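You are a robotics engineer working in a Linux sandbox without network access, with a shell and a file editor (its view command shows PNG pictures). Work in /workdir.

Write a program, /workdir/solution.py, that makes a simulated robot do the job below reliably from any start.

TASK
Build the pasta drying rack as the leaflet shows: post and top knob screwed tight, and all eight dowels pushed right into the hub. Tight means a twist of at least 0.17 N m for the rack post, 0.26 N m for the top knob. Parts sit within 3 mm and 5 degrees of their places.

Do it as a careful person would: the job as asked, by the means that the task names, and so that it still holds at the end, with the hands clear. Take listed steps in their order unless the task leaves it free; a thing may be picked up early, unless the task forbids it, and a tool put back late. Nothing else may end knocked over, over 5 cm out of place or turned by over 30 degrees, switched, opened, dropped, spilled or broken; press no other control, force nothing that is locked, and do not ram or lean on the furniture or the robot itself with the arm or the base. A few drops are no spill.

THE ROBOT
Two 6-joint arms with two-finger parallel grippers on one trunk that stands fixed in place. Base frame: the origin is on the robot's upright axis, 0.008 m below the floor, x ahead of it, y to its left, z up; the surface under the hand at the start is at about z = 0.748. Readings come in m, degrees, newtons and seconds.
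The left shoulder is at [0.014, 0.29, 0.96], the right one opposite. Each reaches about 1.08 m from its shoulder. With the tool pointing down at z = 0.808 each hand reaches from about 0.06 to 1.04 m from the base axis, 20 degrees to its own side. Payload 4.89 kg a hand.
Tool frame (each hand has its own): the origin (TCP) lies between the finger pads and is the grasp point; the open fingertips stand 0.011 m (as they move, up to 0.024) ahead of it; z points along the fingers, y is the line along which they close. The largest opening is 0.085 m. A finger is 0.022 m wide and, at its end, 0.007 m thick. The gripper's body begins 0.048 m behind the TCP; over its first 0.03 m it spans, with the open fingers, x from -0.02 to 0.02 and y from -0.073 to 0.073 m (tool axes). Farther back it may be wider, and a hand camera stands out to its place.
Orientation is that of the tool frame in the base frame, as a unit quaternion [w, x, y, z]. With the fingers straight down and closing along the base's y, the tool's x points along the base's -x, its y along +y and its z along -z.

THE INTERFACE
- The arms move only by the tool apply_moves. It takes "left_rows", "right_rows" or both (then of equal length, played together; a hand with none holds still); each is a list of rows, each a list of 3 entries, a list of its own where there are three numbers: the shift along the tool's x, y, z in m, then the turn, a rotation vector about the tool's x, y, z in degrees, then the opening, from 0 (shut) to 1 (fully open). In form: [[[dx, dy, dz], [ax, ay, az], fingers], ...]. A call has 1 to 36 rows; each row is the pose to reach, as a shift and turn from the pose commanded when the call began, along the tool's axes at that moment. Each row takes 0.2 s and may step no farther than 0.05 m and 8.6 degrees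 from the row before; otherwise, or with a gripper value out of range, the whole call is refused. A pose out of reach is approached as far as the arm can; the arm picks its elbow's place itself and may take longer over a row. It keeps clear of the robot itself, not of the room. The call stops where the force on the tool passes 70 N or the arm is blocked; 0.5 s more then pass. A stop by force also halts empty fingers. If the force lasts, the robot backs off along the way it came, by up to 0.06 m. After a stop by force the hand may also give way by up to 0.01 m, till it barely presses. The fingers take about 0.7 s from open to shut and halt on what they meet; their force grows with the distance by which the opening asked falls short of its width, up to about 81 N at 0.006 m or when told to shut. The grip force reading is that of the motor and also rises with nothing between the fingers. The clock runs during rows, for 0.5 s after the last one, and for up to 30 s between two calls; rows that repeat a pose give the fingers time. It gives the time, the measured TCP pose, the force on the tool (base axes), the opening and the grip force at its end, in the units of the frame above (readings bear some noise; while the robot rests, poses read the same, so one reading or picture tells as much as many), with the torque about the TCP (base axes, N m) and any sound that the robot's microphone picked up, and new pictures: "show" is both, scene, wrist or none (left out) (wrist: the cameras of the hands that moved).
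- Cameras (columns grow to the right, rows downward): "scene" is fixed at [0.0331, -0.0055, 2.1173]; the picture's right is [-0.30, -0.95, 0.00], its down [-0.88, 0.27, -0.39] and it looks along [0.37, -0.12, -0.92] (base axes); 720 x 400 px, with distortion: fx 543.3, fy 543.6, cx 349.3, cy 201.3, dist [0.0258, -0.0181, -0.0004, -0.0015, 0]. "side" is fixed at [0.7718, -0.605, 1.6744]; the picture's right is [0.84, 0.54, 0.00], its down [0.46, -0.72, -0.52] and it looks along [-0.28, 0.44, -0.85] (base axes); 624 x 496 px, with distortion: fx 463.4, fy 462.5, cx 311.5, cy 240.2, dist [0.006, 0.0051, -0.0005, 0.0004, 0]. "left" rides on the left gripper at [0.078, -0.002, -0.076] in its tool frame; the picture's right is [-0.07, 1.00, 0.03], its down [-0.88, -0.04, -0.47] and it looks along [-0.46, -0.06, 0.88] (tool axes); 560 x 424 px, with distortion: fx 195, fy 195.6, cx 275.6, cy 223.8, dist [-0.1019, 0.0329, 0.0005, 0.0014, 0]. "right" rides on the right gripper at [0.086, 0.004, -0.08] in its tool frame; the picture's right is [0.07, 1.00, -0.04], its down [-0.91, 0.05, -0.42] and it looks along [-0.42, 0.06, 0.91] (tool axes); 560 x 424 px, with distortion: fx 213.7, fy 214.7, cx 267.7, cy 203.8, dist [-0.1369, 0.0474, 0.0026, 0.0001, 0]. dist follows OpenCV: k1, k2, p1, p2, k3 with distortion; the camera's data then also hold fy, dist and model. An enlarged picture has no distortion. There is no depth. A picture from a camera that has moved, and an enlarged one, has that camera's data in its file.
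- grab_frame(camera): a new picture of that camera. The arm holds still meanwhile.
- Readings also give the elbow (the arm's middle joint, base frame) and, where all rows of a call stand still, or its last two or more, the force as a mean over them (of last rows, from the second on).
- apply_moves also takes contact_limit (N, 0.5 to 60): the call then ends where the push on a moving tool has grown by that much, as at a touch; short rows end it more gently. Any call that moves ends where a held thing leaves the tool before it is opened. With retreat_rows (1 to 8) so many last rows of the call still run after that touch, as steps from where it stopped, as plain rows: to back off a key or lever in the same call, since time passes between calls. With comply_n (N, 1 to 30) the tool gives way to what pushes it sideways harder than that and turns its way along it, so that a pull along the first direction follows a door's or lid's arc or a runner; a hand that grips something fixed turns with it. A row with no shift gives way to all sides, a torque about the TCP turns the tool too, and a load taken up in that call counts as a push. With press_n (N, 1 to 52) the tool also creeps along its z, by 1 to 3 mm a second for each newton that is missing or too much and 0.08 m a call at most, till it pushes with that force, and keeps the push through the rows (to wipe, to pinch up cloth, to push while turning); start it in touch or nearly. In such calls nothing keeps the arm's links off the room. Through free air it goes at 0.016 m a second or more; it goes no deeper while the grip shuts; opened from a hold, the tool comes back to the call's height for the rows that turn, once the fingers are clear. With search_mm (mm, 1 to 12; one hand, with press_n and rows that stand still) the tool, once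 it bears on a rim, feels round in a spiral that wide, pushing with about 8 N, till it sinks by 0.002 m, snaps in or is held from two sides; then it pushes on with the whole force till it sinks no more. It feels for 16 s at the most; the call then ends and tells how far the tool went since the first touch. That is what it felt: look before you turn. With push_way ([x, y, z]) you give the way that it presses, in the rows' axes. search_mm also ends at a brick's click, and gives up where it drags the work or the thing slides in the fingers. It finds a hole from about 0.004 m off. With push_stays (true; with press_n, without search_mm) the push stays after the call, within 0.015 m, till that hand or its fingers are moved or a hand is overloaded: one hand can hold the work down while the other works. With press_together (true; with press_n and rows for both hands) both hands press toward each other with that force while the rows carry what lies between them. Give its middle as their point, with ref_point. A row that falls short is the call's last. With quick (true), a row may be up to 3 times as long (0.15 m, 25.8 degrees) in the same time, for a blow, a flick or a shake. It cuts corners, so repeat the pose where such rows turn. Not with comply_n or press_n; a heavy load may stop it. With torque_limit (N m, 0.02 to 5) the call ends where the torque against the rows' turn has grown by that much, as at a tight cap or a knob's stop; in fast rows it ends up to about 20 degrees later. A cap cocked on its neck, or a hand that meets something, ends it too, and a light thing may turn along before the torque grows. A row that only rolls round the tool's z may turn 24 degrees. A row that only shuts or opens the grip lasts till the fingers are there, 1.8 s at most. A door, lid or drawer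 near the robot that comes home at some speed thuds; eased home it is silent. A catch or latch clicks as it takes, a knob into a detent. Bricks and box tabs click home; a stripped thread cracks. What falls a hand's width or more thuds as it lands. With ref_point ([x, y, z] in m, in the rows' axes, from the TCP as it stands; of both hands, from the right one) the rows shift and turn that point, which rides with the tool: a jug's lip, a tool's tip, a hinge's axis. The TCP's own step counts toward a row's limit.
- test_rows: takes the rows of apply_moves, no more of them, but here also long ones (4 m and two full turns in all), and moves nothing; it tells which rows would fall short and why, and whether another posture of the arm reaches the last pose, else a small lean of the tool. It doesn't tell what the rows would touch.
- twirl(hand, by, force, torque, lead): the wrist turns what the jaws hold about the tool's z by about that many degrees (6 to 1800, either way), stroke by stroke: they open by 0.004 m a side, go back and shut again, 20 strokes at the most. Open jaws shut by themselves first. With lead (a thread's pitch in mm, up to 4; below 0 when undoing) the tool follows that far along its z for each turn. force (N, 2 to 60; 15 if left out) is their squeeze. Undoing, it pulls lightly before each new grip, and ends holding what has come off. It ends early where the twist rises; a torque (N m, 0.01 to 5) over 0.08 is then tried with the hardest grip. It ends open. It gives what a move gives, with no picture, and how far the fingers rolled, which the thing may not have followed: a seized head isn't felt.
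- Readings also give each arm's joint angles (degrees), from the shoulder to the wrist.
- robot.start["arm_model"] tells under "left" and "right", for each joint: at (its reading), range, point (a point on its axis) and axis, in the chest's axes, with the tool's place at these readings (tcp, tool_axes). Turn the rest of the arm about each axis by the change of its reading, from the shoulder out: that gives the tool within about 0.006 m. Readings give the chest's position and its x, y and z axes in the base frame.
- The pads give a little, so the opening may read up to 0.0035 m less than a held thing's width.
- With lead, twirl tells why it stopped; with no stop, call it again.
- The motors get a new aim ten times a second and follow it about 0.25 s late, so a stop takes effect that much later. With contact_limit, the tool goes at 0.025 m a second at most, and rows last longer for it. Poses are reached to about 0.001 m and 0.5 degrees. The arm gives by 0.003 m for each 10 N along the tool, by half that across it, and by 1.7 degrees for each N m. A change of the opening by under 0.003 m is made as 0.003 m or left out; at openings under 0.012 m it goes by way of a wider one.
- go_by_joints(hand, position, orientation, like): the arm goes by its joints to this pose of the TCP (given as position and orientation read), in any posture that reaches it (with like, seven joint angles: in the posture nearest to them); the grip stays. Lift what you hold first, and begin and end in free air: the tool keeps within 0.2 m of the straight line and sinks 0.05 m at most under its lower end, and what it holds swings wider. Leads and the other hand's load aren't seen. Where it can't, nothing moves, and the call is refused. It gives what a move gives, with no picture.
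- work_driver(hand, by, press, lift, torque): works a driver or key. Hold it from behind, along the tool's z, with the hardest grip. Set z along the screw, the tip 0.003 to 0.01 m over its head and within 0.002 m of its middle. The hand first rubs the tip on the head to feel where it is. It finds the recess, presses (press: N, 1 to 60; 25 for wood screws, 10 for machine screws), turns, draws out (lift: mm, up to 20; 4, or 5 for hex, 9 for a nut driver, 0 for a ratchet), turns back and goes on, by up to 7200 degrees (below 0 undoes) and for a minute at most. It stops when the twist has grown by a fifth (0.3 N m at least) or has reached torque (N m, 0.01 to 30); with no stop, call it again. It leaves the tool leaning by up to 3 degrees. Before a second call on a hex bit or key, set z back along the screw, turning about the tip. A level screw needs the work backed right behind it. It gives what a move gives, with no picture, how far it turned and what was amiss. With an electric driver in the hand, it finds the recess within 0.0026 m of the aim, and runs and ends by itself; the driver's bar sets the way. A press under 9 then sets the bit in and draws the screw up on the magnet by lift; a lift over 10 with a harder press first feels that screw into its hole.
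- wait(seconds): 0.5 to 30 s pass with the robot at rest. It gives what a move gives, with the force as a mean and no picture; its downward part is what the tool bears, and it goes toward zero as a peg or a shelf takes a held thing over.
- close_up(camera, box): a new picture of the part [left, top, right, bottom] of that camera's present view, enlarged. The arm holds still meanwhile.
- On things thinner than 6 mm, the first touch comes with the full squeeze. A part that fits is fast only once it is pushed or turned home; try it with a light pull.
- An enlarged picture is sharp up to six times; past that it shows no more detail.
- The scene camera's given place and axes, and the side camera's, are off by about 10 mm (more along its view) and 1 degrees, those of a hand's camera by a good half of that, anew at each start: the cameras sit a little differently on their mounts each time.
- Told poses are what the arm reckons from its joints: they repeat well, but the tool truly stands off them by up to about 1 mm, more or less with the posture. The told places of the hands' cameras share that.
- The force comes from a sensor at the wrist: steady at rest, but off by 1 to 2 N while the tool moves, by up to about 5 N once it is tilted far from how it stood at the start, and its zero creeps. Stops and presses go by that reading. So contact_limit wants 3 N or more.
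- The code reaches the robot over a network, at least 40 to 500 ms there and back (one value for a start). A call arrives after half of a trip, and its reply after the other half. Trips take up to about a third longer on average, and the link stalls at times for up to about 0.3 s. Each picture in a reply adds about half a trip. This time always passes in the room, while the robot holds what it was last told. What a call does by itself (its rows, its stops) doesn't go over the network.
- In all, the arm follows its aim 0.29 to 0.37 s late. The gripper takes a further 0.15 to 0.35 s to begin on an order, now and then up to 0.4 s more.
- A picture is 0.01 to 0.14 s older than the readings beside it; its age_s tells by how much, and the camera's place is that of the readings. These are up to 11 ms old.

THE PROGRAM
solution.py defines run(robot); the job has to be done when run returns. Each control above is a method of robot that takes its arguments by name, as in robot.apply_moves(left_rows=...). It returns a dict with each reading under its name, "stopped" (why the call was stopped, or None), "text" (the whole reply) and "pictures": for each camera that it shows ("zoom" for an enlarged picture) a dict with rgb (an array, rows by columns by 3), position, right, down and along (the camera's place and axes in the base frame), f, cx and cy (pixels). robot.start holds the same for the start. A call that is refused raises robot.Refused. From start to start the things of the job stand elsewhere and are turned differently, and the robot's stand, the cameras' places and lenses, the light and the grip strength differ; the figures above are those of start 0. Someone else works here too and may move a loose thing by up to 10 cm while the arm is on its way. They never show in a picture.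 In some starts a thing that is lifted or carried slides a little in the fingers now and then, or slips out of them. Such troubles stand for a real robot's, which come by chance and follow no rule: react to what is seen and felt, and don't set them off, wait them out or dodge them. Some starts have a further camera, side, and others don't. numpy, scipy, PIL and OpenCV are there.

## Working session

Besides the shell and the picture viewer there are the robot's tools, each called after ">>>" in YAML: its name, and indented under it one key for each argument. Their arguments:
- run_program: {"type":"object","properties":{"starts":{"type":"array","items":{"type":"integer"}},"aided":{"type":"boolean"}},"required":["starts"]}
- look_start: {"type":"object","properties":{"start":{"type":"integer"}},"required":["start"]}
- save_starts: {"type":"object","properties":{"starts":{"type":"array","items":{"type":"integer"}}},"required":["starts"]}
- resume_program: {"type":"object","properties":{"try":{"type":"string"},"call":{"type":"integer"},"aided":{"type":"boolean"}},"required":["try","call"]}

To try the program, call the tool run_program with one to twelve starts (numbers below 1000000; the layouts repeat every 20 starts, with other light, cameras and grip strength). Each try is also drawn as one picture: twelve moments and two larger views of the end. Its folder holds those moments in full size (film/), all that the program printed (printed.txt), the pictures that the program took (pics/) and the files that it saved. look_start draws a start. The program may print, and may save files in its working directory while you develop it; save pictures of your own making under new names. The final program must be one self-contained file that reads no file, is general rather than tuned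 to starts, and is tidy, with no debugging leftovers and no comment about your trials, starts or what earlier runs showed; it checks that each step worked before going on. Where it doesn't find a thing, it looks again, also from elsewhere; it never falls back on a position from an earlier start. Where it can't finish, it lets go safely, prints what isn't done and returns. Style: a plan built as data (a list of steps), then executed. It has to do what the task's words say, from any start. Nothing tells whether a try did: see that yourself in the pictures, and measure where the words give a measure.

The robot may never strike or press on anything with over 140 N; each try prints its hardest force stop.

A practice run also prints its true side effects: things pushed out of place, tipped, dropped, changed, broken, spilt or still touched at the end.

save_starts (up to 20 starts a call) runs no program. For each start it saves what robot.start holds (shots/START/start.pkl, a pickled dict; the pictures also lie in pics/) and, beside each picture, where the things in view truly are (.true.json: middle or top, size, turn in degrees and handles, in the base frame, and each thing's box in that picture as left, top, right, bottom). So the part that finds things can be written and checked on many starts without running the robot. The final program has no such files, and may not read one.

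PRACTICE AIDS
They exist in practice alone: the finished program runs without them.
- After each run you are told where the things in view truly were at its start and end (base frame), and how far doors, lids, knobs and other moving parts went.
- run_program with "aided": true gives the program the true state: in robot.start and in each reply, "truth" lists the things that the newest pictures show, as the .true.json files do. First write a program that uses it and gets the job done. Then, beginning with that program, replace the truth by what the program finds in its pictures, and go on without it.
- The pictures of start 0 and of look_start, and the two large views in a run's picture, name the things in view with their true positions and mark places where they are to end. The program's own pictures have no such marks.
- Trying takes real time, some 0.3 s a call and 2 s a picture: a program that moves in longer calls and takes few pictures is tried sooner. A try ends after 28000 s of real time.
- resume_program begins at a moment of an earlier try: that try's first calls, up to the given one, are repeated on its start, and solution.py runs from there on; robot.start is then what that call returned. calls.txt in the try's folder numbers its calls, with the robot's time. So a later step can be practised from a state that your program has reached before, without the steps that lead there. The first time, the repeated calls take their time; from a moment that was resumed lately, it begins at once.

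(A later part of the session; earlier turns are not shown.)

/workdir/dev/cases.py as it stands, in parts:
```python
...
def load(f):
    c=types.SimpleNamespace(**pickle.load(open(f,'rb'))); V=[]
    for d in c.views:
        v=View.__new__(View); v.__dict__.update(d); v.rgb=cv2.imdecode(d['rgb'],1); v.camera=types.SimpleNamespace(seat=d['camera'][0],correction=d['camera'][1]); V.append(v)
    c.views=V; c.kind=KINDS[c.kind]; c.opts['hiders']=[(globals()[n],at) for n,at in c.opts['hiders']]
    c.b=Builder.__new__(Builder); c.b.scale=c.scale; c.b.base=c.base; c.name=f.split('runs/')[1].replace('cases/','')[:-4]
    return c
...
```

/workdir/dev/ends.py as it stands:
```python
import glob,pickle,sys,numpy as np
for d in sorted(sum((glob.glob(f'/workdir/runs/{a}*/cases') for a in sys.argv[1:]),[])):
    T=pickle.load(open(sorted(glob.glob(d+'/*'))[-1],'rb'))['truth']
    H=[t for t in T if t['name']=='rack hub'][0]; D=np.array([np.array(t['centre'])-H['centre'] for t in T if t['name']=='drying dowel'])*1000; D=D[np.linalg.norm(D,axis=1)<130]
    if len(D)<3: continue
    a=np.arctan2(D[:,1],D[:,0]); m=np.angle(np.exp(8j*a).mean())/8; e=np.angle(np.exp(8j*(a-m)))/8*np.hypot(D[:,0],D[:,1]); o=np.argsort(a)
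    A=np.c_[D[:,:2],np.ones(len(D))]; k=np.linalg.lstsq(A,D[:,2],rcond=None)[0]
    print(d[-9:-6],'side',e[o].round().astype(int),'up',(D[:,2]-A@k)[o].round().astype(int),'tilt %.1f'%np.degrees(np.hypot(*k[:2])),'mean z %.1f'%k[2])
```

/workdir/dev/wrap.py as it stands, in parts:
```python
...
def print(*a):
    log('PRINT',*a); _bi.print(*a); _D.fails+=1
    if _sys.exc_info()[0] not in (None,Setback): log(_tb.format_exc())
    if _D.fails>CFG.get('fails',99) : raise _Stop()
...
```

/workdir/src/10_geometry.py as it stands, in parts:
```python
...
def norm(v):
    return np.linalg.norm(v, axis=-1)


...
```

View /workdir/runs/059_start431/film.png

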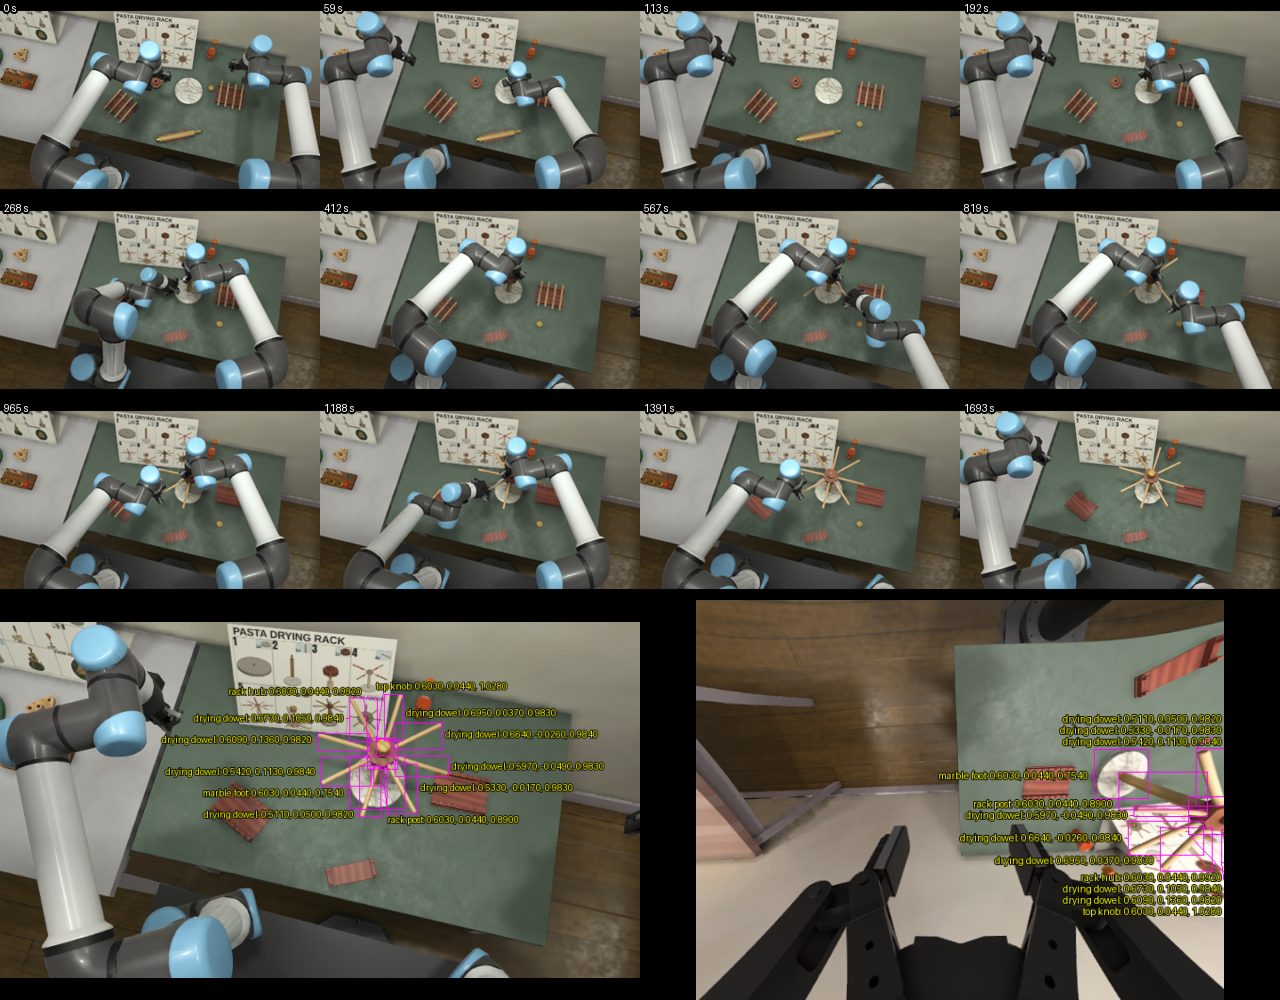

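```bash
cd /workdir && cat > dev/chk059.py <<'E'
import json,glob,numpy as np
E={431:([603,44,754],[603,44,992],[[542,113,984],[673,105,984],[664,-26,984],[533,-17,983],[511,50,982],[609,136,982],[597,-49,983],[695,37,983]],[603,44,890],[603,44,1028]),
452:([628,-217,753],[628,-217,990],[[671,-135,981],[547,-172,981],[709,-261,980],[584,-298,980],[654,-306,981],[717,-191,982],[603,-128,982],[539,-242,982]],[628,-217,888],[628,-217,1026]),
473:([864,-34,756],[864,-34,1014],[[769,-65,1005],[833,62,1005],[896,-129,1005],[960,-3,1004],[954,-79,1004],[818,-123,1003],[910,56,1004],[775,12,1004]],[864,-34,904],[864,-34,1053]),
494:([665,137,754],[665,137,1005],[[587,196,996],[606,59,996],[743,79,996],[723,216,995],[679,41,994],[761,152,995],[651,234,995],[568,124,995]],[665,137,898],[665,137,1043]),
515:([651,52,763],[651,52,1019],[[719,126,1010],[577,119,1011],[725,-15,1010],[584,-21,1010],[647,152,1009],[551,48,1009],[655,-48,1010],[751,56,1009]],[651,52,910],[651,52,1058]),
536:([700,89,750],[700,89,1004],[[760,167,994],[621,148,994],[779,29,994],[640,10,994],[602,75,993],[686,187,993],[714,-9,993],[798,103,993]],[700,89,895],[700,89,1042]),
557:([714,-66,759],[714,-66,991],[[709,-157,982],[624,-61,982],[804,-71,982],[719,24,982],[775,-133,982],[781,-6,983],[653,1,983],[647,-127,984]],[714,-66,892],[714,-66,1026]),
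578:([575,203,751],[576,203,1011],[[549,301,1001],[478,176,1001],[602,105,1001],[674,230,1001],[626,291,1001],[664,153,1002],[487,253,1002],[526,115,1002]],[575,203,900],[575,203,1050]),
599:([651,13,761],[652,13,1021],[[723,85,1012],[580,84,1012],[723,-58,1011],[580,-59,1011],[651,-88,1010],[550,13,1010],[651,114,1010],[753,13,1010]],[651,13,910],[651,13,1060]),
620:([660,-196,765],[660,-197,1032],[[612,-105,1022],[752,-148,1021],[708,-288,1021],[568,-244,1021],[630,-296,1020],[561,-166,1021],[690,-97,1021],[760,-227,1021]],[660,-196,917],[660,-196,1072]),
642:([570,-246,764],[570,-246,1008],[[659,-214,999],[538,-157,1000],[602,-335,998],[480,-278,998],[529,-332,997],[484,-206,997],[610,-161,997],[655,-287,998]],[570,-246,903],[570,-246,1045])}
for n,(f,h,D,p,k) in E.items():
    T=json.load(open(f'shots/{n}/pics/000_scene.true.json')); T=T if isinstance(T,list) else T.get('things',T)
    d=[t for t in T if t['name']=='drying dowel'][0]; s=max(d['size'])/0.16
    f,h,D,p,k=map(np.array,(f,h,D,p,k)); r=np.hypot(*(D-h)[:,:2].T)-96*s
    print(n,'s %.3f'%s,'dowel out %.1f..%.1f'%(r.min(),r.max()),'z %.1f..%.1f'%((D[:,2]-h[2]+8*s).min(),(D[:,2]-h[2]+8*s).max()),'post %.1f'%(p[2]-f[2]-145.5*s),'hub %.1f'%(h[2]-f[2]-251*s),'knob %.1f'%(k[2]-h[2]-37*s))
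E
python3 dev/chk059.py; python3 -c "
import json
T=json.load(open('/workdir/shots/431/pics/000_scene.true.json'))
T=T if isinstance(T,list) else T.get('things',T)
for t in T:
    if t['name'] in('marble foot','rack post','rack hub','top knob'): print(t['name'],t['size'])
"
python3 - <<'E'
import cv2,glob,numpy as np
ims=[]
for d in sorted(glob.glob('/workdir/runs/059_*')):
    I=cv2.imread(sorted(glob.glob(d+'/film/*'))[-1]); I=cv2.resize(I,(540,300)); cv2.putText(I,d[-3:],(5,290),0,.8,(0,255,255),2); ims.append(I)
while len(ims)%3: ims.append(ims[0]*0)
cv2.imwrite('/workdir/viz/ends059.png',np.vstack([np.hstack(ims[k:k+3]) for k in range(0,len(ims),3)]))
E
```

```text
431 s 0.969 dowel out -0.9..0.2 z -2.2..-0.2 post -5.0 hub -5.2 knob 0.2
452 s 0.969 dowel out -0.8..-0.3 z -2.2..-0.2 post -6.0 hub -6.2 knob 0.2
473 s 1.050 dowel out -0.9..0.3 z -2.6..-0.6 post -4.8 hub -5.6 knob 0.1
494 s 1.019 dowel out -0.8..0.2 z -2.8..-0.8 post -4.2 hub -4.7 knob 0.3
515 s 1.044 dowel out -1.1..0.3 z -1.7..0.3 post -4.9 hub -6.0 knob 0.4
536 s 1.031 dowel out -0.6..0.2 z -2.8..-1.8 post -5.0 hub -4.8 knob -0.2
557 s 0.944 dowel out -0.7..0.5 z -1.5..0.5 post -4.3 hub -4.9 knob 0.1
578 s 1.056 dowel out -0.2..0.7 z -1.5..-0.5 post -4.7 hub -5.1 knob -0.1
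599 s 1.056 dowel out -1.0..0.6 z -2.5..-0.5 post -4.7 hub -5.1 knob -0.1
620 s 1.081 dowel out -0.9..0.6 z -3.4..-1.4 post -5.3 hub -4.4 knob -0.0
642 s 0.988 dowel out -0.9..0.7 z -3.1..-0.1 post -4.7 hub -3.9 knob 0.5
marble foot [0.164, 0.164, 0.031]
rack hub [0.07, 0.07, 0.039]
rack post [0.029, 0.029, 0.26]
top knob [0.035, 0.035, 0.033]
```

View /workdir/viz/ends059.png

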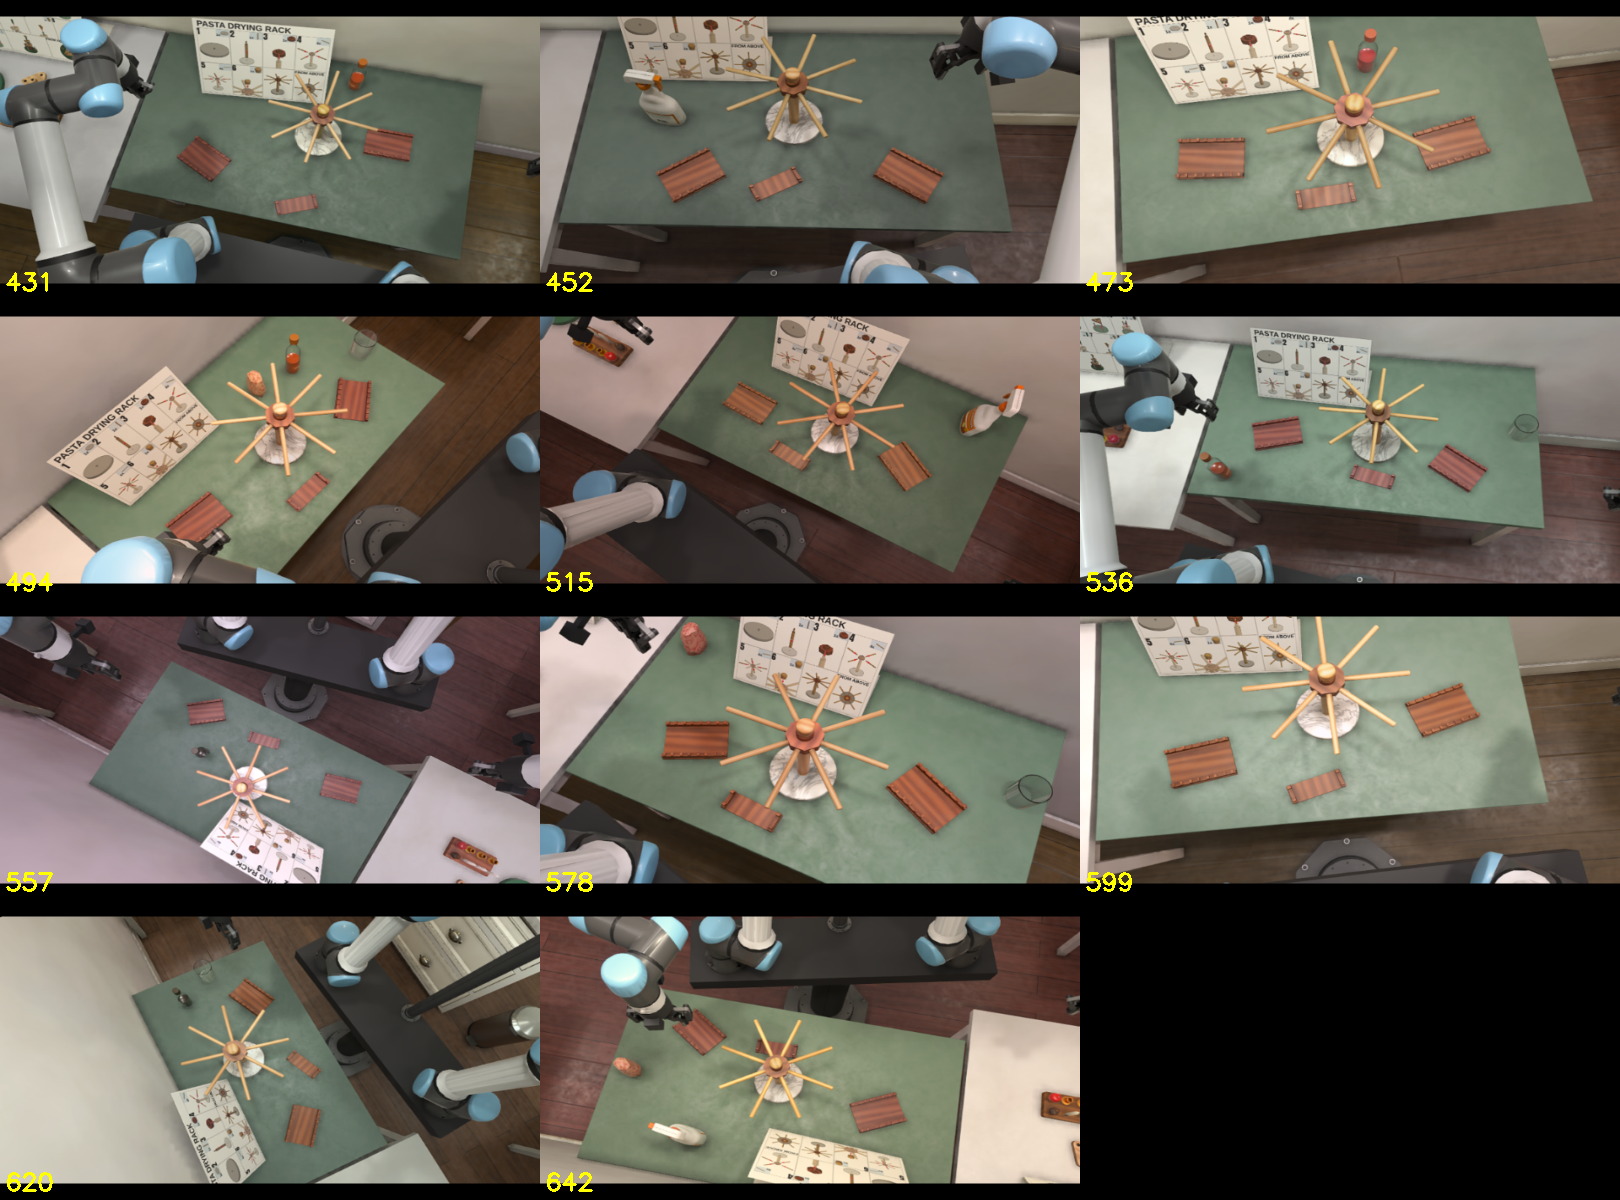

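```bash
cd /workdir && python3 dev/ends.py 051 052 053; ls runs/053_*/ | head -30; ls runs/053_start1*/cases | head -40; python3 - <<'E'
import glob,pickle
d=sorted(glob.glob('/workdir/runs/053*/cases'))[0]
T=pickle.load(open(sorted(glob.glob(d+'/*'))[-1],'rb'))
print(T.keys())
for t in T['truth']: print(t)
E
```

```text
139 side [1 1 0 0 0 0 0 0] up [ 0  0 -1  0  0  0 -1  1] tilt 0.7 mean z -9.3
153 side [ 0  0 -2  0 -1  1  1  0] up [ 0 -1  2 -2  1 -2  2 -1] tilt 0.6 mean z -9.4
138 side [ 0  0  0 -1  0  0  0  0] up [-1  2 -2  1 -1  1  0  0] tilt 0.3 mean z -9.6
140 side [-1  0 -1  1 -1  1 -1  1] up [ 1 -1  1  0  0 -1  1 -1] tilt 0.3 mean z -10.5
142 side [-1  0  0  2  0  1 -1 -1] up [ 1 -1  0  0  1 -1  1 -1] tilt 0.3 mean z -9.1
144 side [ 1 -1  0  0  0  0  1  0] up [ 1 -1  1 -1  1 -1  1 -1] tilt 0.4 mean z -9.5
146 side [ 1  1  0 -1  0  0  0  0] up [-1  1  0  1 -1  1 -1  2] tilt 0.1 mean z -8.8
149 side [-1  1  0  0 -1  0 -1  0] up [ 0  1 -1  0 -1  1 -1  1] tilt 0.3 mean z -9.0
151 side [ 1  0  0  0  1 -1  0  0] up [ 0  0  0  0  0 -1  1  0] tilt 0.3 mean z -8.4
152 side [ 0  0  1 -1  1 -1  0 -1] up [ 1 -1  0  0  1  0  0 -1] tilt 0.2 mean z -8.4
154 side [0 0 0 0 0 0 0 0] up [ 0  0  0  0 -1  1 -1  1] tilt 0.4 mean z -9.0
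156 side [ 0 -1  0  0  0  0  0  0] up [-1  0  0  1  0  0 -1  1] tilt 0.2 mean z -9.5
161 side [ 0 -1  0  0  0  0  0 -1] up [ 2 -1  0  0  1 -1  0 -1] tilt 0.3 mean z -8.9
163 side [1 0 0 0 0 0 0 0] up [ 0  1 -1  1  0  1 -1  1] tilt 0.4 mean z -9.1
165 side [ 0 -1  0  0  1 -1  1 -1] up [-1  1  0  0 -1  1 -1  1] tilt 0.2 mean z -9.3
167 side [-1  1  0  1 -1 -1  0  0] up [ 0 -1  1  0  1 -1  1 -1] tilt 0.1 mean z -8.5
168 side [ 1  0  1 -1  0  0  0  0] up [ 1 -1  1  0  0  0  1 -1] tilt 0.5 mean z -9.1
170 side [ 0  0 -1  0  0  1  0  1] up [ 0  1 -1  0  0  0 -1  1] tilt 0.2 mean z -9.4
173 side [ 0  0  0  0  0  0 -1  0] up [ 1 -1  1  0  0 -1  1 -1] tilt 0.2 mean z -9.6
175 side [-1 -1  0  1  0  0  0 -1] up [-1  1 -1  1  0  1 -2  2] tilt 0.5 mean z -9.1
177 side [ 0 -1  0  0  0  0  0 -1] up [ 1 -1  1  0  0 -1  1 -1] tilt 0.1 mean z -8.0
179 side [ 0  0  1  0  1  0  0 -1] up [-1  0  0  0  0  0 -1  1] tilt 0.4 mean z -9.9
runs/053_start161/:
calls.txt
cases
film
film.png
fits
log.txt
pics
printed.txt
room.png
solution.py
state

runs/053_start163/:
calls.txt
cases
film
film.png
fits
log.txt
pics
printed.txt
room.png
solution.py
state

runs/053_start165/:
calls.txt
cases
film
runs/053_start161/cases:
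0038_locate_knob.pkl
0040_take_knob.pkl
0051_locate_knob.pkl
0055_locate_post.pkl
0057_take_post.pkl
0065_sight_load_post.pkl
0066_sight_rack_foot.pkl
0075_sight_rack_post.pkl
0135_locate_hub.pkl
0137_take_hub.pkl
0143_sight_load_hub.pkl
0144_sight_rack_post.pkl
0154_sight_rack_hub.pkl
0160_sight_rack_hub.pkl
0161_sight_rack_hub.pkl
0164_sight_rack_hub.pkl
0167_locate_dowel.pkl
0169_take_dowel.pkl
0178_sight_rack_hub.pkl
0181_sight_load_dowel.pkl
0206_sight_rack_hub.pkl
0208_sight_load_dowel.pkl
0212_sight_rack_hub.pkl
0213_press_dowel_dowel.pkl
0246_sight_rack_hub.pkl
0249_locate_dowel.pkl
0251_take_dowel.pkl
0260_sight_rack_hub.pkl
0263_sight_load_dowel.pkl
0286_sight_rack_hub.pkl
0288_sight_load_dowel.pkl
0292_sight_rack_hub.pkl
0293_press_dowel_dowel.pkl
0324_sight_rack_hub.pkl
0327_locate_dowel.pkl
0329_take_dowel.pkl
0336_sight_rack_hub.pkl
0339_sight_load_dowel.pkl
0360_sight_rack_hub.pkl
dict_keys(['views', 'truth', 'kind', 'guesses', 'args', 'opts', 'scale', 'base', 'result', 'now'])
{'name': 'marble foot', 'centre': [0.706, -0.053, 0.75], 'size': [0.168, 0.168, 0.032], 'yaw': -77.0, 'tilt': 0, 'foot_top_z': [0.734, 0.766]}
{'name': 'rack hub', 'centre': [0.707, -0.053, 0.993], 'size': [0.071, 0.071, 0.04], 'yaw': -140.0, 'tilt': 0, 'foot_top_z': [0.973, 1.013]}
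{'name': 'drying dowel', 'centre': [0.801, -0.06, 0.984], 'size': [0.012, 0.012, 0.158], 'yaw': 85.0, 'tilt': 89, 'foot_top_z': [0.975, 0.992]}
{'name': 'drying dowel', 'centre': [0.699, -0.147, 0.983], 'size': [0.012, 0.012, 0.158], 'yaw': 176.0, 'tilt': 92, 'foot_top_z': [0.975, 0.992]}
{'name': 'drying dowel', 'centre': [0.612, -0.045, 0.983], 'size': [0.012, 0.012, 0.158], 'yaw': 86.0, 'tilt': 92, 'foot_top_z': [0.974, 0.992]}
{'name': 'drying dowel', 'centre': [0.714, 0.042, 0.983], 'size': [0.012, 0.012, 0.158], 'yaw': -4.0, 'tilt': 92, 'foot_top_z': [0.973, 0.992]}
{'name': 'drying dowel', 'centre': [0.779, 0.009, 0.985], 'size': [0.012, 0.012, 0.158], 'yaw': 130.0, 'tilt': 89, 'foot_top_z': [0.977, 0.992]}
{'name': 'drying dowel', 'centre': [0.645, 0.019, 0.984], 'size': [0.012, 0.012, 0.158], 'yaw': -139.0, 'tilt': 89, 'foot_top_z': [0.976, 0.992]}
{'name': 'drying dowel', 'centre': [0.768, -0.124, 0.985], 'size': [0.012, 0.012, 0.158], 'yaw': 41.0, 'tilt': 90, 'foot_top_z': [0.978, 0.992]}
{'name': 'drying dowel', 'centre': [0.635, -0.114, 0.986], 'size': [0.012, 0.012, 0.158], 'yaw': -50.0, 'tilt': 91, 'foot_top_z': [0.978, 0.994]}
{'name': 'rack post', 'centre': [0.706, -0.053, 0.889], 'size': [0.03, 0.03, 0.266], 'yaw': 104.0, 'tilt': 0, 'foot_top_z': [0.756, 1.022]}
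{'name': 'top knob', 'centre': [0.706, -0.053, 1.035], 'size': [0.036, 0.036, 0.034], 'yaw': 146.0, 'tilt': 0, 'foot_top_z': [1.018, 1.052]}
{'name': 'leaflet', 'centre': [0.937, 0.049, 0.863], 'size': [0.408, 0.187, 0.258], 'yaw': -89.0, 'tilt': 0, 'foot_top_z': [0.734, 0.992]}
{'name': 'spray bottle', 'centre': [0.868, -0.303, 0.869], 'size': [0.111, 0.058, 0.27], 'yaw': 26.0, 'tilt': 0, 'foot_top_z': [0.734, 1.004]}
{'name': 'post cradle', 'centre': [0.485, -0.051, 0.749], 'size': [0.053, 0.144, 0.03], 'yaw': -9.0, 'tilt': 0, 'foot_top_z': [0.734, 0.764]}
```

```bash
cd /workdir && cat dev/mk.sh; ls dev; cat dev/debug*.py 2>/dev/null | head -150; cat dev/from.sh
```

```text
#!/bin/bash
# usage: mk.sh ["dict(...)" [experiment.py]]   (no args: clean build)
cd /workdir; cat src/*.py > solution.py
if [ -n "$1" ]; then echo "CFG=$1" >> solution.py; cat dev/wrap.py $2 >> solution.py; fi
python3 -c "import solution"
calib.py
calib2.py
cand.py
cases.py
chk059.py
col.py
collect.py
collect2.py
drop_check.py
drops.py
ds.py
dv.py
e1.py
e10.py
e2.py
e3.py
e4.py
e5.py
e6.py
e7.py
e8.py
e9.py
e_drop.py
e_knob.py
e_undo.py
e_upset.py
e_where.py
e_zero.py
ends.py
far.py
from.sh
kin0.py
lg.sh
lib0.py
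mk.sh
mont.py
near.py
p.py
peek.py
plan_check.py
pr.sh
refoot.py
room_check.py
rough.py
sag.py
st.py
stats.py
sum.py
sups.py
t.py
t2.py
tile.py
tw.sh
under.py
wrap.py
#!/bin/bash
# usage: from.sh RUN STEP "extra cfg" [experiment]
cd /workdir; f=$(ls runs/$1/state | grep "^$(printf %02d $2)_" | sort -t_ -k2 -n | head -1)
dev/mk.sh "dict($3,state='/workdir/runs/$1/state/$f')" $4; echo $f
```

```bash
cd /workdir && cat dev/sag.py; cat > dev/sag2.py <<'E'
import glob,pickle,sys,numpy as np,os
for d in sorted(sum((glob.glob(f'/workdir/runs/{a}*/cases') for a in sys.argv[1:]),[])):
    tm={int(l.split()[0]):float(l.split()[1]) for l in open(d+'/../calls.txt') if l[0].isdigit()}
    print(d); order=[]; yaw0=None; last=None
    for f in sorted(glob.glob(d+'/*')):
        if 'sight_rack' not in f: continue
        T=pickle.load(open(f,'rb'))['truth']
        H=[t for t in T if t['name']=='rack hub']
        if not H or H[0]['centre'][2]<0.9: continue
        H=H[0]; row={}
        for t in T:
            if t['name']!='drying dowel': continue
            v=np.array(t['centre'])-H['centre']; s=t['size'][2]/.16
            if np.linalg.norm(v)>0.1*s+.004: continue
            h=int(round((np.degrees(np.arctan2(v[1],v[0]))-H['yaw'])/45))%8
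            if h not in order: order.append(h)
            row[h]=(t['foot_top_z'][0]-(H['centre'][2]-0.014*s))*1000
        out=' '.join('%4.0f'%row[h] if h in row else '   .' for h in order)
        if row: print(os.path.basename(f)[:4],'%5.0f'%tm.get(int(os.path.basename(f)[:4]),0),out)
E
python3 dev/sag2.py 053_start161 052_start140
```

```text
import sys,glob,re
import numpy as np
for d in sorted(sum((glob.glob(f'/workdir/runs/{p}*') for p in sys.argv[1:]),[])):
    S={}; L=open(d+'/log.txt').read().split('\n'); t=0
    for l in L:
        if 'TRUE' in l:
            m=re.search(r' hub \[[^]]*\] y(-?\d+) t(\d+)',l)
        if 'DOWELS' in l:
            t=int(l.split()[1][:-2])
            for h,o,z in eval(l.split('DOWELS')[1]): S.setdefault(h,[]).append((t,z))
    fr=[int(re.search(r'sliding (\d+)',l)[1]) for l in L if 'pushed' in l]
    if S: print(d.split('start')[1],'fr',max(fr),' | '.join(f'{v[0][1]}>{v[len(v)//2][1]}>{v[-1][1]} {v[-1][0]-v[0][0]}' for v in sorted(S.values())))
/workdir/runs/052_start140/cases
0203   397   -1
0217   417   -1
0231   449   -2
0260   488   -2   -1
0274   509   -3   -1
0286   538   -4   -1
0313   577   -3   -1   -1
0327   597   -3   -1   -1
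0341   628   -4   -1   -1
0369   669   -4   -1   -1   -2
0380   684   -5   -2   -1   -1
0384   694   -5   -2   -1   -1
0385   694   -5   -2   -1   -1
0392   707   -5   -2   -1   -1
0403   726   -5   -2   -1   -1
0431   769   -7   -4   -1   -1   -2
0444   790   -6   -3   -2   -1   -1
0456   820   -6   -4   -2   -1   -1
0482   858   -6   -4   -2   -1   -1   -1
0495   879   -6   -4   -3   -2   -2   -1
0507   909   -7   -5   -4   -2   -2   -1
0532   944   -8   -5   -3   -3   -3   -2   -1
0545   964   -7   -5   -4   -3   -3   -1   -2
0558   988   -7   -5   -5   -4   -3   -1   -2
0584  1027   -7   -6   -6   -4   -3   -2   -3   -2
0608  1065   -7   -6   -5   -4   -4   -2   -3   -1
0624  1093   -7   -6   -6   -4   -4   -2   -3   -1
/workdir/runs/053_start161/cases
0206   453   -2
0212   459   -4
0246   516   -2
0260   552   -2
0286   595   -1   -1
0292   601   -2   -4
0324   657   -2   -2
0336   691   -3   -2
0360   730   -0   -2   -1
0373   751   -2   -1   -0
0385   775   -2   -1   -0
0410   812   -2   -0   -0   -1
0421   829   -2   -1   -0   -0
0426   839   -2   -1   -0   -0
0427   840   -2   -1   -0   -0
0434   853   -2   -1   -0   -0
0448   880   -3   -2   -0   -1
0474   921   -6   -4   -1   -0   -2
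0480   928   -6   -4   -0    1   -1
0514   986   -3   -2   -0   -2   -1
0525  1008   -3   -2   -1   -2   -0
0550  1047   -7   -0   -0   -4   -0   -1
0556  1054   -7   -0   -0   -4   -0   -1
0590  1111   -5   -3   -1   -2   -1   -0
0601  1134   -5   -3   -1   -2   -2   -0
0628  1176   -2   -1   -5   -5   -0   -0   -1
0634  1182   -2   -1   -5   -5   -0   -0   -1
0666  1238   -5   -4   -3   -3   -2   -1   -0
0677  1262   -5   -4   -3   -3   -2   -1   -0
0706  1309   -3   -7   -6   -0   -3   -0   -0   -1
0712  1315   -3   -7   -6   -0   -3   -0   -0   -1
0756  1391   -6   -5   -4   -4   -3   -2   -1   -1
0770  1420   -6   -5   -4   -4   -3   -2   -1   -1
```

```bash
cd /workdir; python3 dev/sag.py 051 052 053; cat dev/wrap.py
```

```text
139 fr 36 -2.6>-3.6>-2.6 935 | -2.6>0.4>-2.6 825 | -2.6>-2.6>-1.6 714 | -2.6>1.4>-0.6 615 | -1.6>-1.6>-1.6 493 | -1.6>-0.6>-0.6 392 | -0.6>0.4>-0.6 288 | -1.6>-0.6>-0.6 185
153 fr 43 -2.6>-4.6>-2.6 1504 | -1.6>-1.6>-2.6 1419 | -2.6>-4.6>-2.6 1273 | -1.6>0.4>-2.6 1127 | -1.6>-2.6>-2.6 969 | -0.6>1.4>-0.6 821 | -1.6>1.4>-0.6 666 | -2.6>0.4>-0.6 521
138 fr 42 0.5>-1.5>-2.5 970 | -1.5>-0.5>-2.5 876 | 0.5>-0.5>-2.5 778 | -1.5>-0.5>-1.5 681 | -1.5>-1.5>-1.5 543 | 0.5>-0.5>-0.5 445 | -1.5>0.5>-0.5 343 | -2.5>0.5>0.5 240
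140 fr 42 -0.3>-3.3>-3.3 902 | -0.3>-2.3>-3.3 811 | 0.7>-1.3>-3.3 723 | -0.3>-1.3>-2.3 630 | -0.3>-1.3>-2.3 529 | -0.3>-0.3>-1.3 440 | -0.3>-1.3>-2.3 354 | -0.3>-0.3>-1.3 271
142 fr 32 -1.1>-3.1>-3.1 846 | -0.1>-0.1>-2.1 763 | -0.1>-3.1>-2.1 669 | -0.1>-1.1>-1.1 585 | -0.1>-0.1>-1.1 477 | -2.1>-1.1>-1.1 392 | -1.1>-0.1>-1.1 314 | -0.1>-0.1>-1.1 236
144 fr 25 -0.7>-1.7>-2.7 687 | -0.7>-1.7>-2.7 609 | 1.3>-0.7>-1.7 539 | -0.7>-0.7>-1.7 471 | 0.3>-0.7>-1.7 349 | -0.7>-0.7>-1.7 286 | 0.3>0.3>-0.7 225 | 0.3>0.3>-0.7 168
146 fr 16 -1.4>-0.4>-2.4 945 | -1.4>-0.4>-2.4 835 | -1.4>-2.4>-2.4 725 | -1.4>-3.4>-2.4 654 | -0.4>0.6>-0.4 525 | -1.4>-0.4>-0.4 413 | -1.4>-0.4>-1.4 344 | -1.4>0.6>0.6 225
149 fr 31 -0.3>-0.3>-2.3 836 | -0.3>-1.3>-2.3 752 | 0.7>-2.3>-2.3 660 | -0.3>-1.3>-1.3 579 | -0.3>-1.3>-1.3 493 | -1.3>-0.3>-1.3 412 | -0.3>-0.3>-1.3 339 | -1.3>-0.3>-1.3 252
151 fr 18 -0.3>-0.3>-1.3 740 | -0.3>-1.3>-2.3 673 | -0.3>-0.3>-0.3 602 | -0.3>-0.3>-0.3 531 | -0.3>-1.3>-1.3 439 | -0.3>-0.3>-1.3 367 | -0.3>-0.3>-1.3 291 | -0.3>-0.3>-0.3 217
152 fr 19 -1.3>-1.3>-1.3 774 | -1.3>-3.3>-2.3 695 | -0.3>-2.3>-1.3 621 | -1.3>-1.3>-1.3 549 | 0.7>-1.3>-1.3 455 | 0.7>-0.3>-0.3 374 | -0.3>-0.3>-0.3 293 | -0.3>0.7>-0.3 211
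154 fr 33 -0.9>1.1>-1.9 784 | -1.9>1.1>-1.9 726 | -0.9>1.1>-1.9 658 | -1.9>1.1>-1.9 594 | -1.9>0.1>-0.9 510 | -0.9>0.1>-0.9 439 | -1.9>0.1>-0.9 368 | -1.9>-0.9>-0.9 275
156 fr 14 -2.7>-1.7>-1.7 756 | 0.3>-1.7>-2.7 689 | -0.7>-1.7>-1.7 620 | -0.7>-1.7>-2.7 553 | 0.3>-1.7>-1.7 480 | 0.3>-0.7>-1.7 414 | 0.3>0.3>-0.7 346 | 0.3>0.3>-0.7 281
161 fr 39 -2.1>-3.1>-2.1 1046 | -2.1>-0.1>-2.1 907 | -0.1>-2.1>-2.1 812 | -1.1>0.9>-2.1 730 | -1.1>-1.1>-1.1 577 | -1.1>-0.1>-1.1 452 | -1.1>-0.1>-0.1 326 | -1.1>0.9>0.9 188
163 fr 40 -0.1>-1.1>-2.1 891 | 0.9>-1.1>-2.1 770 | -0.1>-1.1>-2.1 691 | 0.9>-3.1>-2.1 621 | 0.9>-1.1>-1.1 527 | -0.1>-1.1>-1.1 456 | -0.1>-0.1>-1.1 371 | -2.1>-0.1>-0.1 240
165 fr 29 0.2>-1.8>-2.8 715 | -0.8>-0.8>-2.8 655 | 0.2>-1.8>-2.8 597 | -0.8>-1.8>-1.8 534 | 0.2>-0.8>-1.8 442 | 0.2>-0.8>-1.8 371 | 0.2>0.2>-0.8 287 | 0.2>0.2>-0.8 230
167 fr 20 -0.6>-0.6>-2.6 696 | -0.6>-0.6>-1.6 628 | -0.6>-0.6>-1.6 557 | -0.6>0.4>-1.6 490 | 0.4>-0.6>-0.6 412 | -0.6>-0.6>-1.6 343 | -0.6>0.4>-0.6 275 | 0.4>0.4>0.4 204
168 fr 36 -0.1>-2.1>-2.1 710 | -0.1>-2.1>-2.1 639 | -0.1>-1.1>-2.1 563 | -0.1>-1.1>-1.1 488 | -0.1>-1.1>-2.1 409 | -0.1>-1.1>-1.1 338 | -0.1>-0.1>-1.1 272 | -0.1>-0.1>-0.1 194
170 fr 24 0.6>-1.4>-2.4 1035 | -0.4>-1.4>-2.4 949 | -0.4>-1.4>-2.4 849 | -0.4>-1.4>-2.4 749 | -0.4>-1.4>-2.4 649 | -0.4>-1.4>-1.4 559 | -0.4>-0.4>-1.4 474 | -1.4>-1.4>-1.4 385
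173 fr 40 -1.6>-5.6>-2.6 1461 | -2.6>-1.6>-2.6 1326 | -3.6>-3.6>-2.6 1184 | -2.6>-0.6>-1.6 1037 | -1.6>-1.6>-1.6 873 | -2.6>-0.6>-1.6 732 | -1.6>-0.6>-1.6 646 | -1.6>0.4>-0.6 513
175 fr 35 -1.7>-3.7>-2.7 1041 | -1.7>0.3>-1.7 924 | -3.7>-3.7>-1.7 796 | -1.7>-0.7>-1.7 686 | -2.7>-0.7>-1.7 556 | -1.7>-0.7>-1.7 484 | -2.7>0.3>-0.7 371 | -1.7>1.3>0.3 257
177 fr 45 -1.4>-3.4>-1.4 1042 | -2.4>-0.4>-1.4 944 | -2.4>-2.4>-1.4 843 | -1.4>0.6>-1.4 748 | -1.4>-0.4>-0.4 620 | -2.4>-0.4>-0.4 510 | -1.4>0.6>-0.4 406 | -2.4>0.6>-0.4 303
179 fr 32 -1.6>-3.6>-2.6 934 | -1.6>-0.6>-2.6 854 | -1.6>-3.6>-2.6 764 | -1.6>0.4>-2.6 670 | -1.6>-1.6>-1.6 559 | -2.6>-1.6>-1.6 476 | -2.6>-0.6>-1.6 376 | -1.6>0.4>-0.6 285


# ======== development wrapper (not part of the final program)
import pickle as _pk, time as _tm, traceback as _tb, os as _os, builtins as _bi, sys as _sys
np.set_printoptions(precision=3,suppress=True,linewidth=200)
class _D: n=0; fit=0; f=None; t0=_tm.time(); clock=0; truth=[]; b=None; fails=0
def log(*a):
    _D.f=_D.f or open('log.txt','w'); _bi.print(f'[{_D.n} {_D.clock:.0f}s]',*a,file=_D.f,flush=True)
def print(*a):
    log('PRINT',*a); _bi.print(*a); _D.fails+=1
    if _sys.exc_info()[0] not in (None,Setback): log(_tb.format_exc())
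    if _D.fails>CFG.get('fails',99) : raise _Stop()
class _Stop(BaseException): pass
class _Proxy:
    def __init__(s,r): s._r=r; s.start=r.start; s.Refused=r.Refused
    def __getattr__(s,name):
        def call(**k):
            r=getattr(s._r,name)(**k); _D.n+=1; _D.clock=r.get('clock',_D.clock)
            if r.get('truth'): _D.truth=r['truth']
            if name=='apply_moves':
                extra=[l[:150] for l in r['text'].split('\n') if l and not l.startswith(('left_','right_','chest','clock','left joints','right joints','hardest','stops so'))]
                if extra: log('  note',extra)
                who=[f.name for f in _tb.extract_stack()]
                for h in('left','right'):
                    if h+'_rows' in k and set(who)&set(CFG.get('trace',())): log('   ',who[-4],h[0],len(k[h+'_rows']),r[h+'_position'],'Z',(Rotation.from_quat(np.roll(r[h+'_orientation'],-1)).as_matrix()[:2,2]*57.3).round(1),'F',r[h+'_ft_force'],'T',r[h+'_ft_torque'],'w',r[h+'_grip_width'],r[h+'_gripper_force'])
            return r
        return call
_fit=fit
def fit(sights,*a):
    x,sup=_fit(sights,*a); _D.last=(sights,x,sup)
    who=[f.name for f in _tb.extract_stack() if f.name in('calibrate','locate','take','sight_rack','sight_load','press_dowel')][-1:]
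    key=(id(sights[0].view),id(sights[0].shape)); 
    if key!=getattr(_D,'key',None): _D.key=key; _D.best=-1; _D.fit+=1
    if sup>_D.best:
        _D.best=sup; ims=[]
        for q in sights[:2]:
            im=q.view.rgb.copy(); ok=(np.abs(q.misfit(x))<1+0.0003*q.density)&(q.trust>0.3)
            for p,o in zip(q.pixels_at(x),ok): cv2.circle(im,tuple(np.rint(p*16).astype(int).tolist()),16,(0,255,255) if o else (255,0,0),-1,cv2.LINE_AA,4)
            ims.append(cv2.resize(im,(560,424)))
        im=np.hstack(ims)
        cv2.putText(im,'%.2f'%sup,(3,32),0,.5,(255,255,0)); _os.makedirs('fits',exist_ok=True); cv2.imwrite(f'fits/{_D.n:03d}_{"".join(who)}.jpg',im[...,::-1])
    return x,sup
def _dump(name,views,**k):
    V=[]
    for v in views:
        d=dict(v.__dict__); d['rgb']=cv2.imencode('.jpg',v.rgb,[cv2.IMWRITE_JPEG_QUALITY,97,cv2.IMWRITE_JPEG_SAMPLING_FACTOR,cv2.IMWRITE_JPEG_SAMPLING_FACTOR_444])[1]; d['camera']=(v.camera.seat,v.camera.correction); V.append(d)
    _os.makedirs('cases',exist_ok=True); _pk.dump(dict(views=V,truth=_D.truth,**k),open(f'cases/{_D.n:04d}_{name}.pkl','wb'))
_best_fit=Bench.best_fit
def _bf(b,views,kind,guesses,*a,**k):
    r=_best_fit(b,views,kind,guesses,*a,**k)
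    who=[f.name for f in _tb.extract_stack() if f.name in('locate','take','sight_rack','sight_load','press_dowel')][-1]
    shapes={id(globals()[n]):n for n in('FOOT','POST','HUB','DOWEL','KNOB','BLOCK')}
    k=dict(k,hiders=[(shapes[id(s)],at) for s,at in k.get('hiders',())])
    _dump(who+'_'+kind.name,views,kind=kind.name,guesses=guesses,args=a,opts=k,scale=b.scale,base=b.base,result=r,now=[h.now for h in b.hands]); return r
Bench.best_fit=_bf
_NAMES={'foot':'marble foot','post':'rack post','hub':'rack hub','dowel':'drying dowel','knob':'top knob'}
def _err(b,kind,part):
    c=b.along(part,(0.032 if kind.name=='foot' else kind.length)/2); T=[t for t in _D.truth if t['name']==_NAMES[kind.name]]
    s=f'{kind.name} at {(c*1000).round().astype(int)} ax {axis_of(part)} sup {_D.best:.2f}'
    if T: t=min(T,key=lambda t:norm(c-t['centre'])); s+=f" err {((c-t['centre'])*1000).round(1)} true yaw {t['yaw']} tilt {t['tilt']}"
    return s
def _hook(cls,name,after):
    if not hasattr(cls,name): return
    f=getattr(cls,name)
    def g(*a,**k):
        r=f(*a,**k); after(r,*a,**k); return r
    setattr(cls,name,g)
_hook(Bench,'locate',lambda r,b,kind,*a,**k:log('locate',_err(b,kind,r.part),len(r.views)))
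_hook(Bench,'take',lambda r,b,*a,**k:log('fetched',r.side,'w',r.width,'in_hand',place(r.load.in_hand)*1000,axis_of(r.load.in_hand)))
_hook(Bench,'calibrate',lambda r,b,h:log('calibrated',h.side,place(h.camera.correction)*1000,'s %.4f'%b.scale,_err(b,FOOT_KIND,pose(b.base))))
_hook(Bench,'find_parts',lambda r,b,v:log('spots',{k.name:[tuple((p[:2]*1000).round().astype(int).tolist()) for p,*_ in s] for k,s in b.spots.items()}))
_hook(Bench,'map_room',lambda r,b,v:cv2.imwrite('room.png',(b.pilot.room.heights.clip(0,1)**.5*255).astype(np.uint8)[::-1,::-1]))
_hook(Builder,'sight_rack',lambda r,b,h,kind,*a,**k:log('rack',h.side,_err(b,kind,r),'yaw %.1f'%b.hub_yaw))
_hook(Builder,'sight_load',lambda r,b,h,*a,**k:log('load',_err(b,h.load.kind,r),'in_hand',place(h.load.in_hand)*1000,axis_of(h.load.in_hand)))
_hook(Builder,'take_stance',lambda r,b,s,*a,**k:log('stance',s.hand.side,'tilt',s.tilt,s.low,s.high))
_hook(Builder,'screw_down',lambda r,b,s,t:log('screw_down turned',b.turned_by[t.kind]))
_hook(Builder,'tighten',lambda r,*a,**k:log('tighten',r))
def _rg(r,s,*a): _D.zero=r; _D.zf=s.hand.wrench()[0]
_hook(Stance,'regrip',_rg)
_hook(Stance,'tare',lambda r,s:log('tare',np.round(s.idle[1],2)))
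_hook(Stance,'twist',lambda r,s:s.hand.opening or log('   twist %.2f at %.1f'%(r-_D.zero,s.angle),(s.hand.wrench()[0]-_D.zf).round(1)))
def _team(r,b,*a):
    if b.team is not getattr(_D,'team',None): _D.team=b.team; log('team way %.0f'%bearing(b.team.way),'offset',b.team.offset*1000)
_hook(Builder,'form_team',_team)
_push=Builder.push
def _p2(b,way,*a,**k):
    hand=b.team.pusher; play=b.rig.play; T=[]; p0=place(hand.now); f0=hand.wrench()[0]
    def pl(tr,**o):
        r=play(tr,**o); T.append('%.0f:%.0f%s'%((place(hand.now)-p0)@way*1000,(f0-hand.wrench()[0])@way,'w'*(len(tr[hand])>6))); return r
    b.rig.play=pl
    try: return _push(b,way,*a,**k)
    finally: del b.rig.play; log('  trace',' '.join(T[1:-1]))
Builder.push=_p2
_hook(Builder,'push',lambda r,b,w,t,*a,**k:log('pushed %.1f of %.1f sliding %.0f home %s'%(r.gone*1000,t*1000,r.sliding,r.home)))
_leave=Builder.leave_dowel
def _l2(b,dowel,seat,push):
    e=inverse(seat)@dowel; log('leave off',(place(e)*1000).round(1),'deg',np.degrees(axis_of(e)[:2]).round(1),'seat up %.1f'%np.degrees(axis_of(seat)[2])); return _leave(b,dowel,seat,push)
Builder.leave_dowel=_l2
def _route(r,p,h,e):
    c=max(p.crowding(h,np.linspace(a,b,30)).max() for a,b in zip(r,r[1:]))
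    if c>0.6: log('  route',h.side,len(r),'crowding %.2f'%c,'ends',p.crowding(h,[r[0],r[-1]]))
_hook(Pilot,'route',_route)
def _grasps(r,b,find,*a):
    if find.top: log('grasp cost %.2f'%r[0],r[1].side,'z',axis_of(r[3]).round(2))
_hook(Bench,'best_grasp',_grasps); _hook(Bench,'grasp_by_middle',_grasps)
_hook(Hand,'holds_fast',lambda r,h,*a:log('holds_fast',r))
_hook(Builder,'hold_foot',lambda r,b,h:log('hold_foot',r is not None,axis_of(h.now),h.wrench()[0]))
_KINDS={k.name:k for k in(FOOT_KIND,POST_KIND,HUB_KIND,DOWEL_KIND,KNOB_KIND)}
class _P(_pk.Pickler):
    def persistent_id(s,o):
        if isinstance(o,Kind): return ('kind',o.name)
        if isinstance(o,_Proxy): return ('robot',0)
        if isinstance(o,type) and o.__module__==__name__: return ('class',o.__name__)
        if isinstance(o,View) or isinstance(o,np.ndarray) and (o.size>1e6 or o.shape==(424,560)): return ('field',0)
def _state(robot,b):
    T=robot.grab_frame(camera='side' if 'side' in robot.start['pictures'] else 'scene').get('truth') or []; _D.n+=1
    g=lambda n:[t for t in T if t['name']==n]; s=' '.join(f"{n[-4:]} {(np.array(t['centre'])*1000).round().astype(int)} y{t['yaw']:.0f} t{t['tilt']}" for n in('marble foot','rack post','rack hub','top knob') for t in g(n))
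    log('TRUE',s)
    for h in g('rack hub'):
        D=[(np.array(t['centre'])-h['centre']) for t in g('drying dowel')]
        log('DOWELS',sorted((round((bearing(d)-h['yaw'])/45)%8,round(float(norm(level(d))-.096*b.scale)*1000,1),round(float(d[2]+.008*b.scale)*1000,1)) for d in D if norm(d)<.13 and h['centre'][2]>.9))
_run=run
def run(robot):
    global PLAN,Builder
    px=_Proxy(robot); B=Builder; first=0
    if CFG.get('state'):
        class U(_pk.Unpickler):
            def persistent_load(s,i): return {'kind':lambda:_KINDS[i[1]],'robot':lambda:px,'class':lambda:globals()[i[1]],'field':lambda:None}[i[0]]()
        first,_D.n,b=U(open(CFG['state'],'rb')).load(); r=b.pilot.room
        r.field=np.float32(ndimage.distance_transform_edt(~(np.arange(0,.8,.01)<=r.heights[...,None]))*.01); Builder=lambda r:b
    def stepper(i,name,f):
        def g(b,*a):
            _D.b=b; log('== STEP',i,name,'real %.0f'%(_tm.time()-_D.t0))
            if i>2 and _D.truth: _state(robot,b)
            if i: _os.makedirs('state',exist_ok=True); _P(open(f'state/{i:02d}_{_D.n}.pkl','wb')).dump((i,_D.n,b))
            if i>=CFG.get('stop',99): raise _Stop()
            return f(b,*a)
        return g
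    PLAN=[(p[0],stepper(i,*p[:2]),*p[2:]) for i,p in enumerate(PLAN)][first:]
    try:
        if 'experiment' in globals(): experiment(b if CFG.get('state') else B(px),px)
        else: _run(px)
    except _Stop: pass
    except Exception: log(_tb.format_exc()); _bi.print('CRASH')
    log('END real %.0f'%(_tm.time()-_D.t0))
```

```bash
cd /workdir && for r in runs/05[123]_*; do python3 dev/sag2.py $(basename $r) > /tmp/o.txt; echo "$(basename $r) $(sed -n 2p /tmp/o.txt | cut -c5-10) $(tail -1 /tmp/o.txt|cut -c5-)"; done; cat dev/e_undo.py | head -40; ls runs/052_start140/state
```

```text
051_start139    446   1239   -5   -5   -4   -1   -4   -1   -1   -1
051_start153    557   1653   -7   -6   -6   -5   -4   -0   -1   -1
052_start138    481   1294   -6   -7   -6   -5   -3   -2   -0   -0
052_start140    397   1093   -7   -6   -6   -4   -4   -2   -3   -1
052_start142    438   1114   -6   -5   -5   -4   -3   -3   -1   -1
052_start144    378    963   -5   -5   -4   -4   -2   -2   -1   -1
052_start146    461   1249   -6   -5   -4   -5   -1   -1   -2   -2
052_start149    436   1090   -7   -5   -5   -4   -3   -2   -2   -2
052_start151    420   1010   -3   -4   -2   -1   -2   -2   -2   -1
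052_start152    429   1061   -4   -4   -4   -3   -2   -1   -2   -0
052_start154    364    938   -5   -4   -3   -4   -3   -1   -1   -3
052_start156    426    967   -5   -5   -4   -5   -4   -3   -3   -3
053_start161    453   1420   -6   -5   -4   -4   -3   -2   -1   -1
053_start163    418   1164   -5   -5   -5   -4   -3   -3   -2   -1
053_start165    415    956   -6   -5   -5   -5   -4   -3   -1   -1
053_start167    420    985   -6   -3   -3   -3   -2   -3   -2   -1
053_start168    397    972   -5   -5   -3   -3   -4   -2   -1   -1
053_start170    688   1424   -6   -6   -5   -4   -4   -3   -2   -3
053_start173    524   1538   -6   -6   -5   -4   -3   -3   -2   -0
053_start175    476   1364   -6   -5   -5   -3   -2   -3   -0   -0
053_start177    513   1332   -5   -5   -5   -3   -1   -2   -1   -1
053_start179    518   1287   -6   -6   -5   -4   -4   -4   -2   -1
def experiment(b,robot):
    kind=KNOB_KIND if not b.wanted[KNOB_KIND] else POST_KIND
    holding=functools.partial(b.hold_on,KNOB_KIND) if kind is KNOB_KIND else lambda post,yaw,tilt:pinch(b.along(post,POST_SHOULDER-0.003),0.011,yaw,tilt,POST_KIND.waist*b.scale)
    s=b.turning_stance(kind,functools.partial(holding,b.seat_of(kind))); b.take_stance(s,kind); _state(robot,b)
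    b.hold_foot(b.rig.other(s.hand))
    for step,n in ((-1.5,22),(2,20),(-2,30),(2,22)):
        zero=s.regrip(kind.waist*b.scale,0); T=[]
        for k in range(n):
            s.angle+=step; s.hand.follow([shifted(s.at(s.angle),-UP*30*ARM_GIVE)]*3); f,t=s.hand.wrench()-zero; T.append('%.2f'%abs(t[2]))
            if t[2]>.8: break
        log('UNDO' if step>0 else 'DO',' '.join(T)); s.let_go_to(kind.waist*b.scale,s.angle); _state(robot,b)
    b.let_go(s.hand,.09)
01_35.pkl
02_53.pkl
03_74.pkl
04_125.pkl
05_146.pkl
06_209.pkl
07_266.pkl
08_319.pkl
09_375.pkl
10_437.pkl
11_488.pkl
12_538.pkl
13_590.pkl
14_593.pkl
15_622.pkl
16_741.pkl
```

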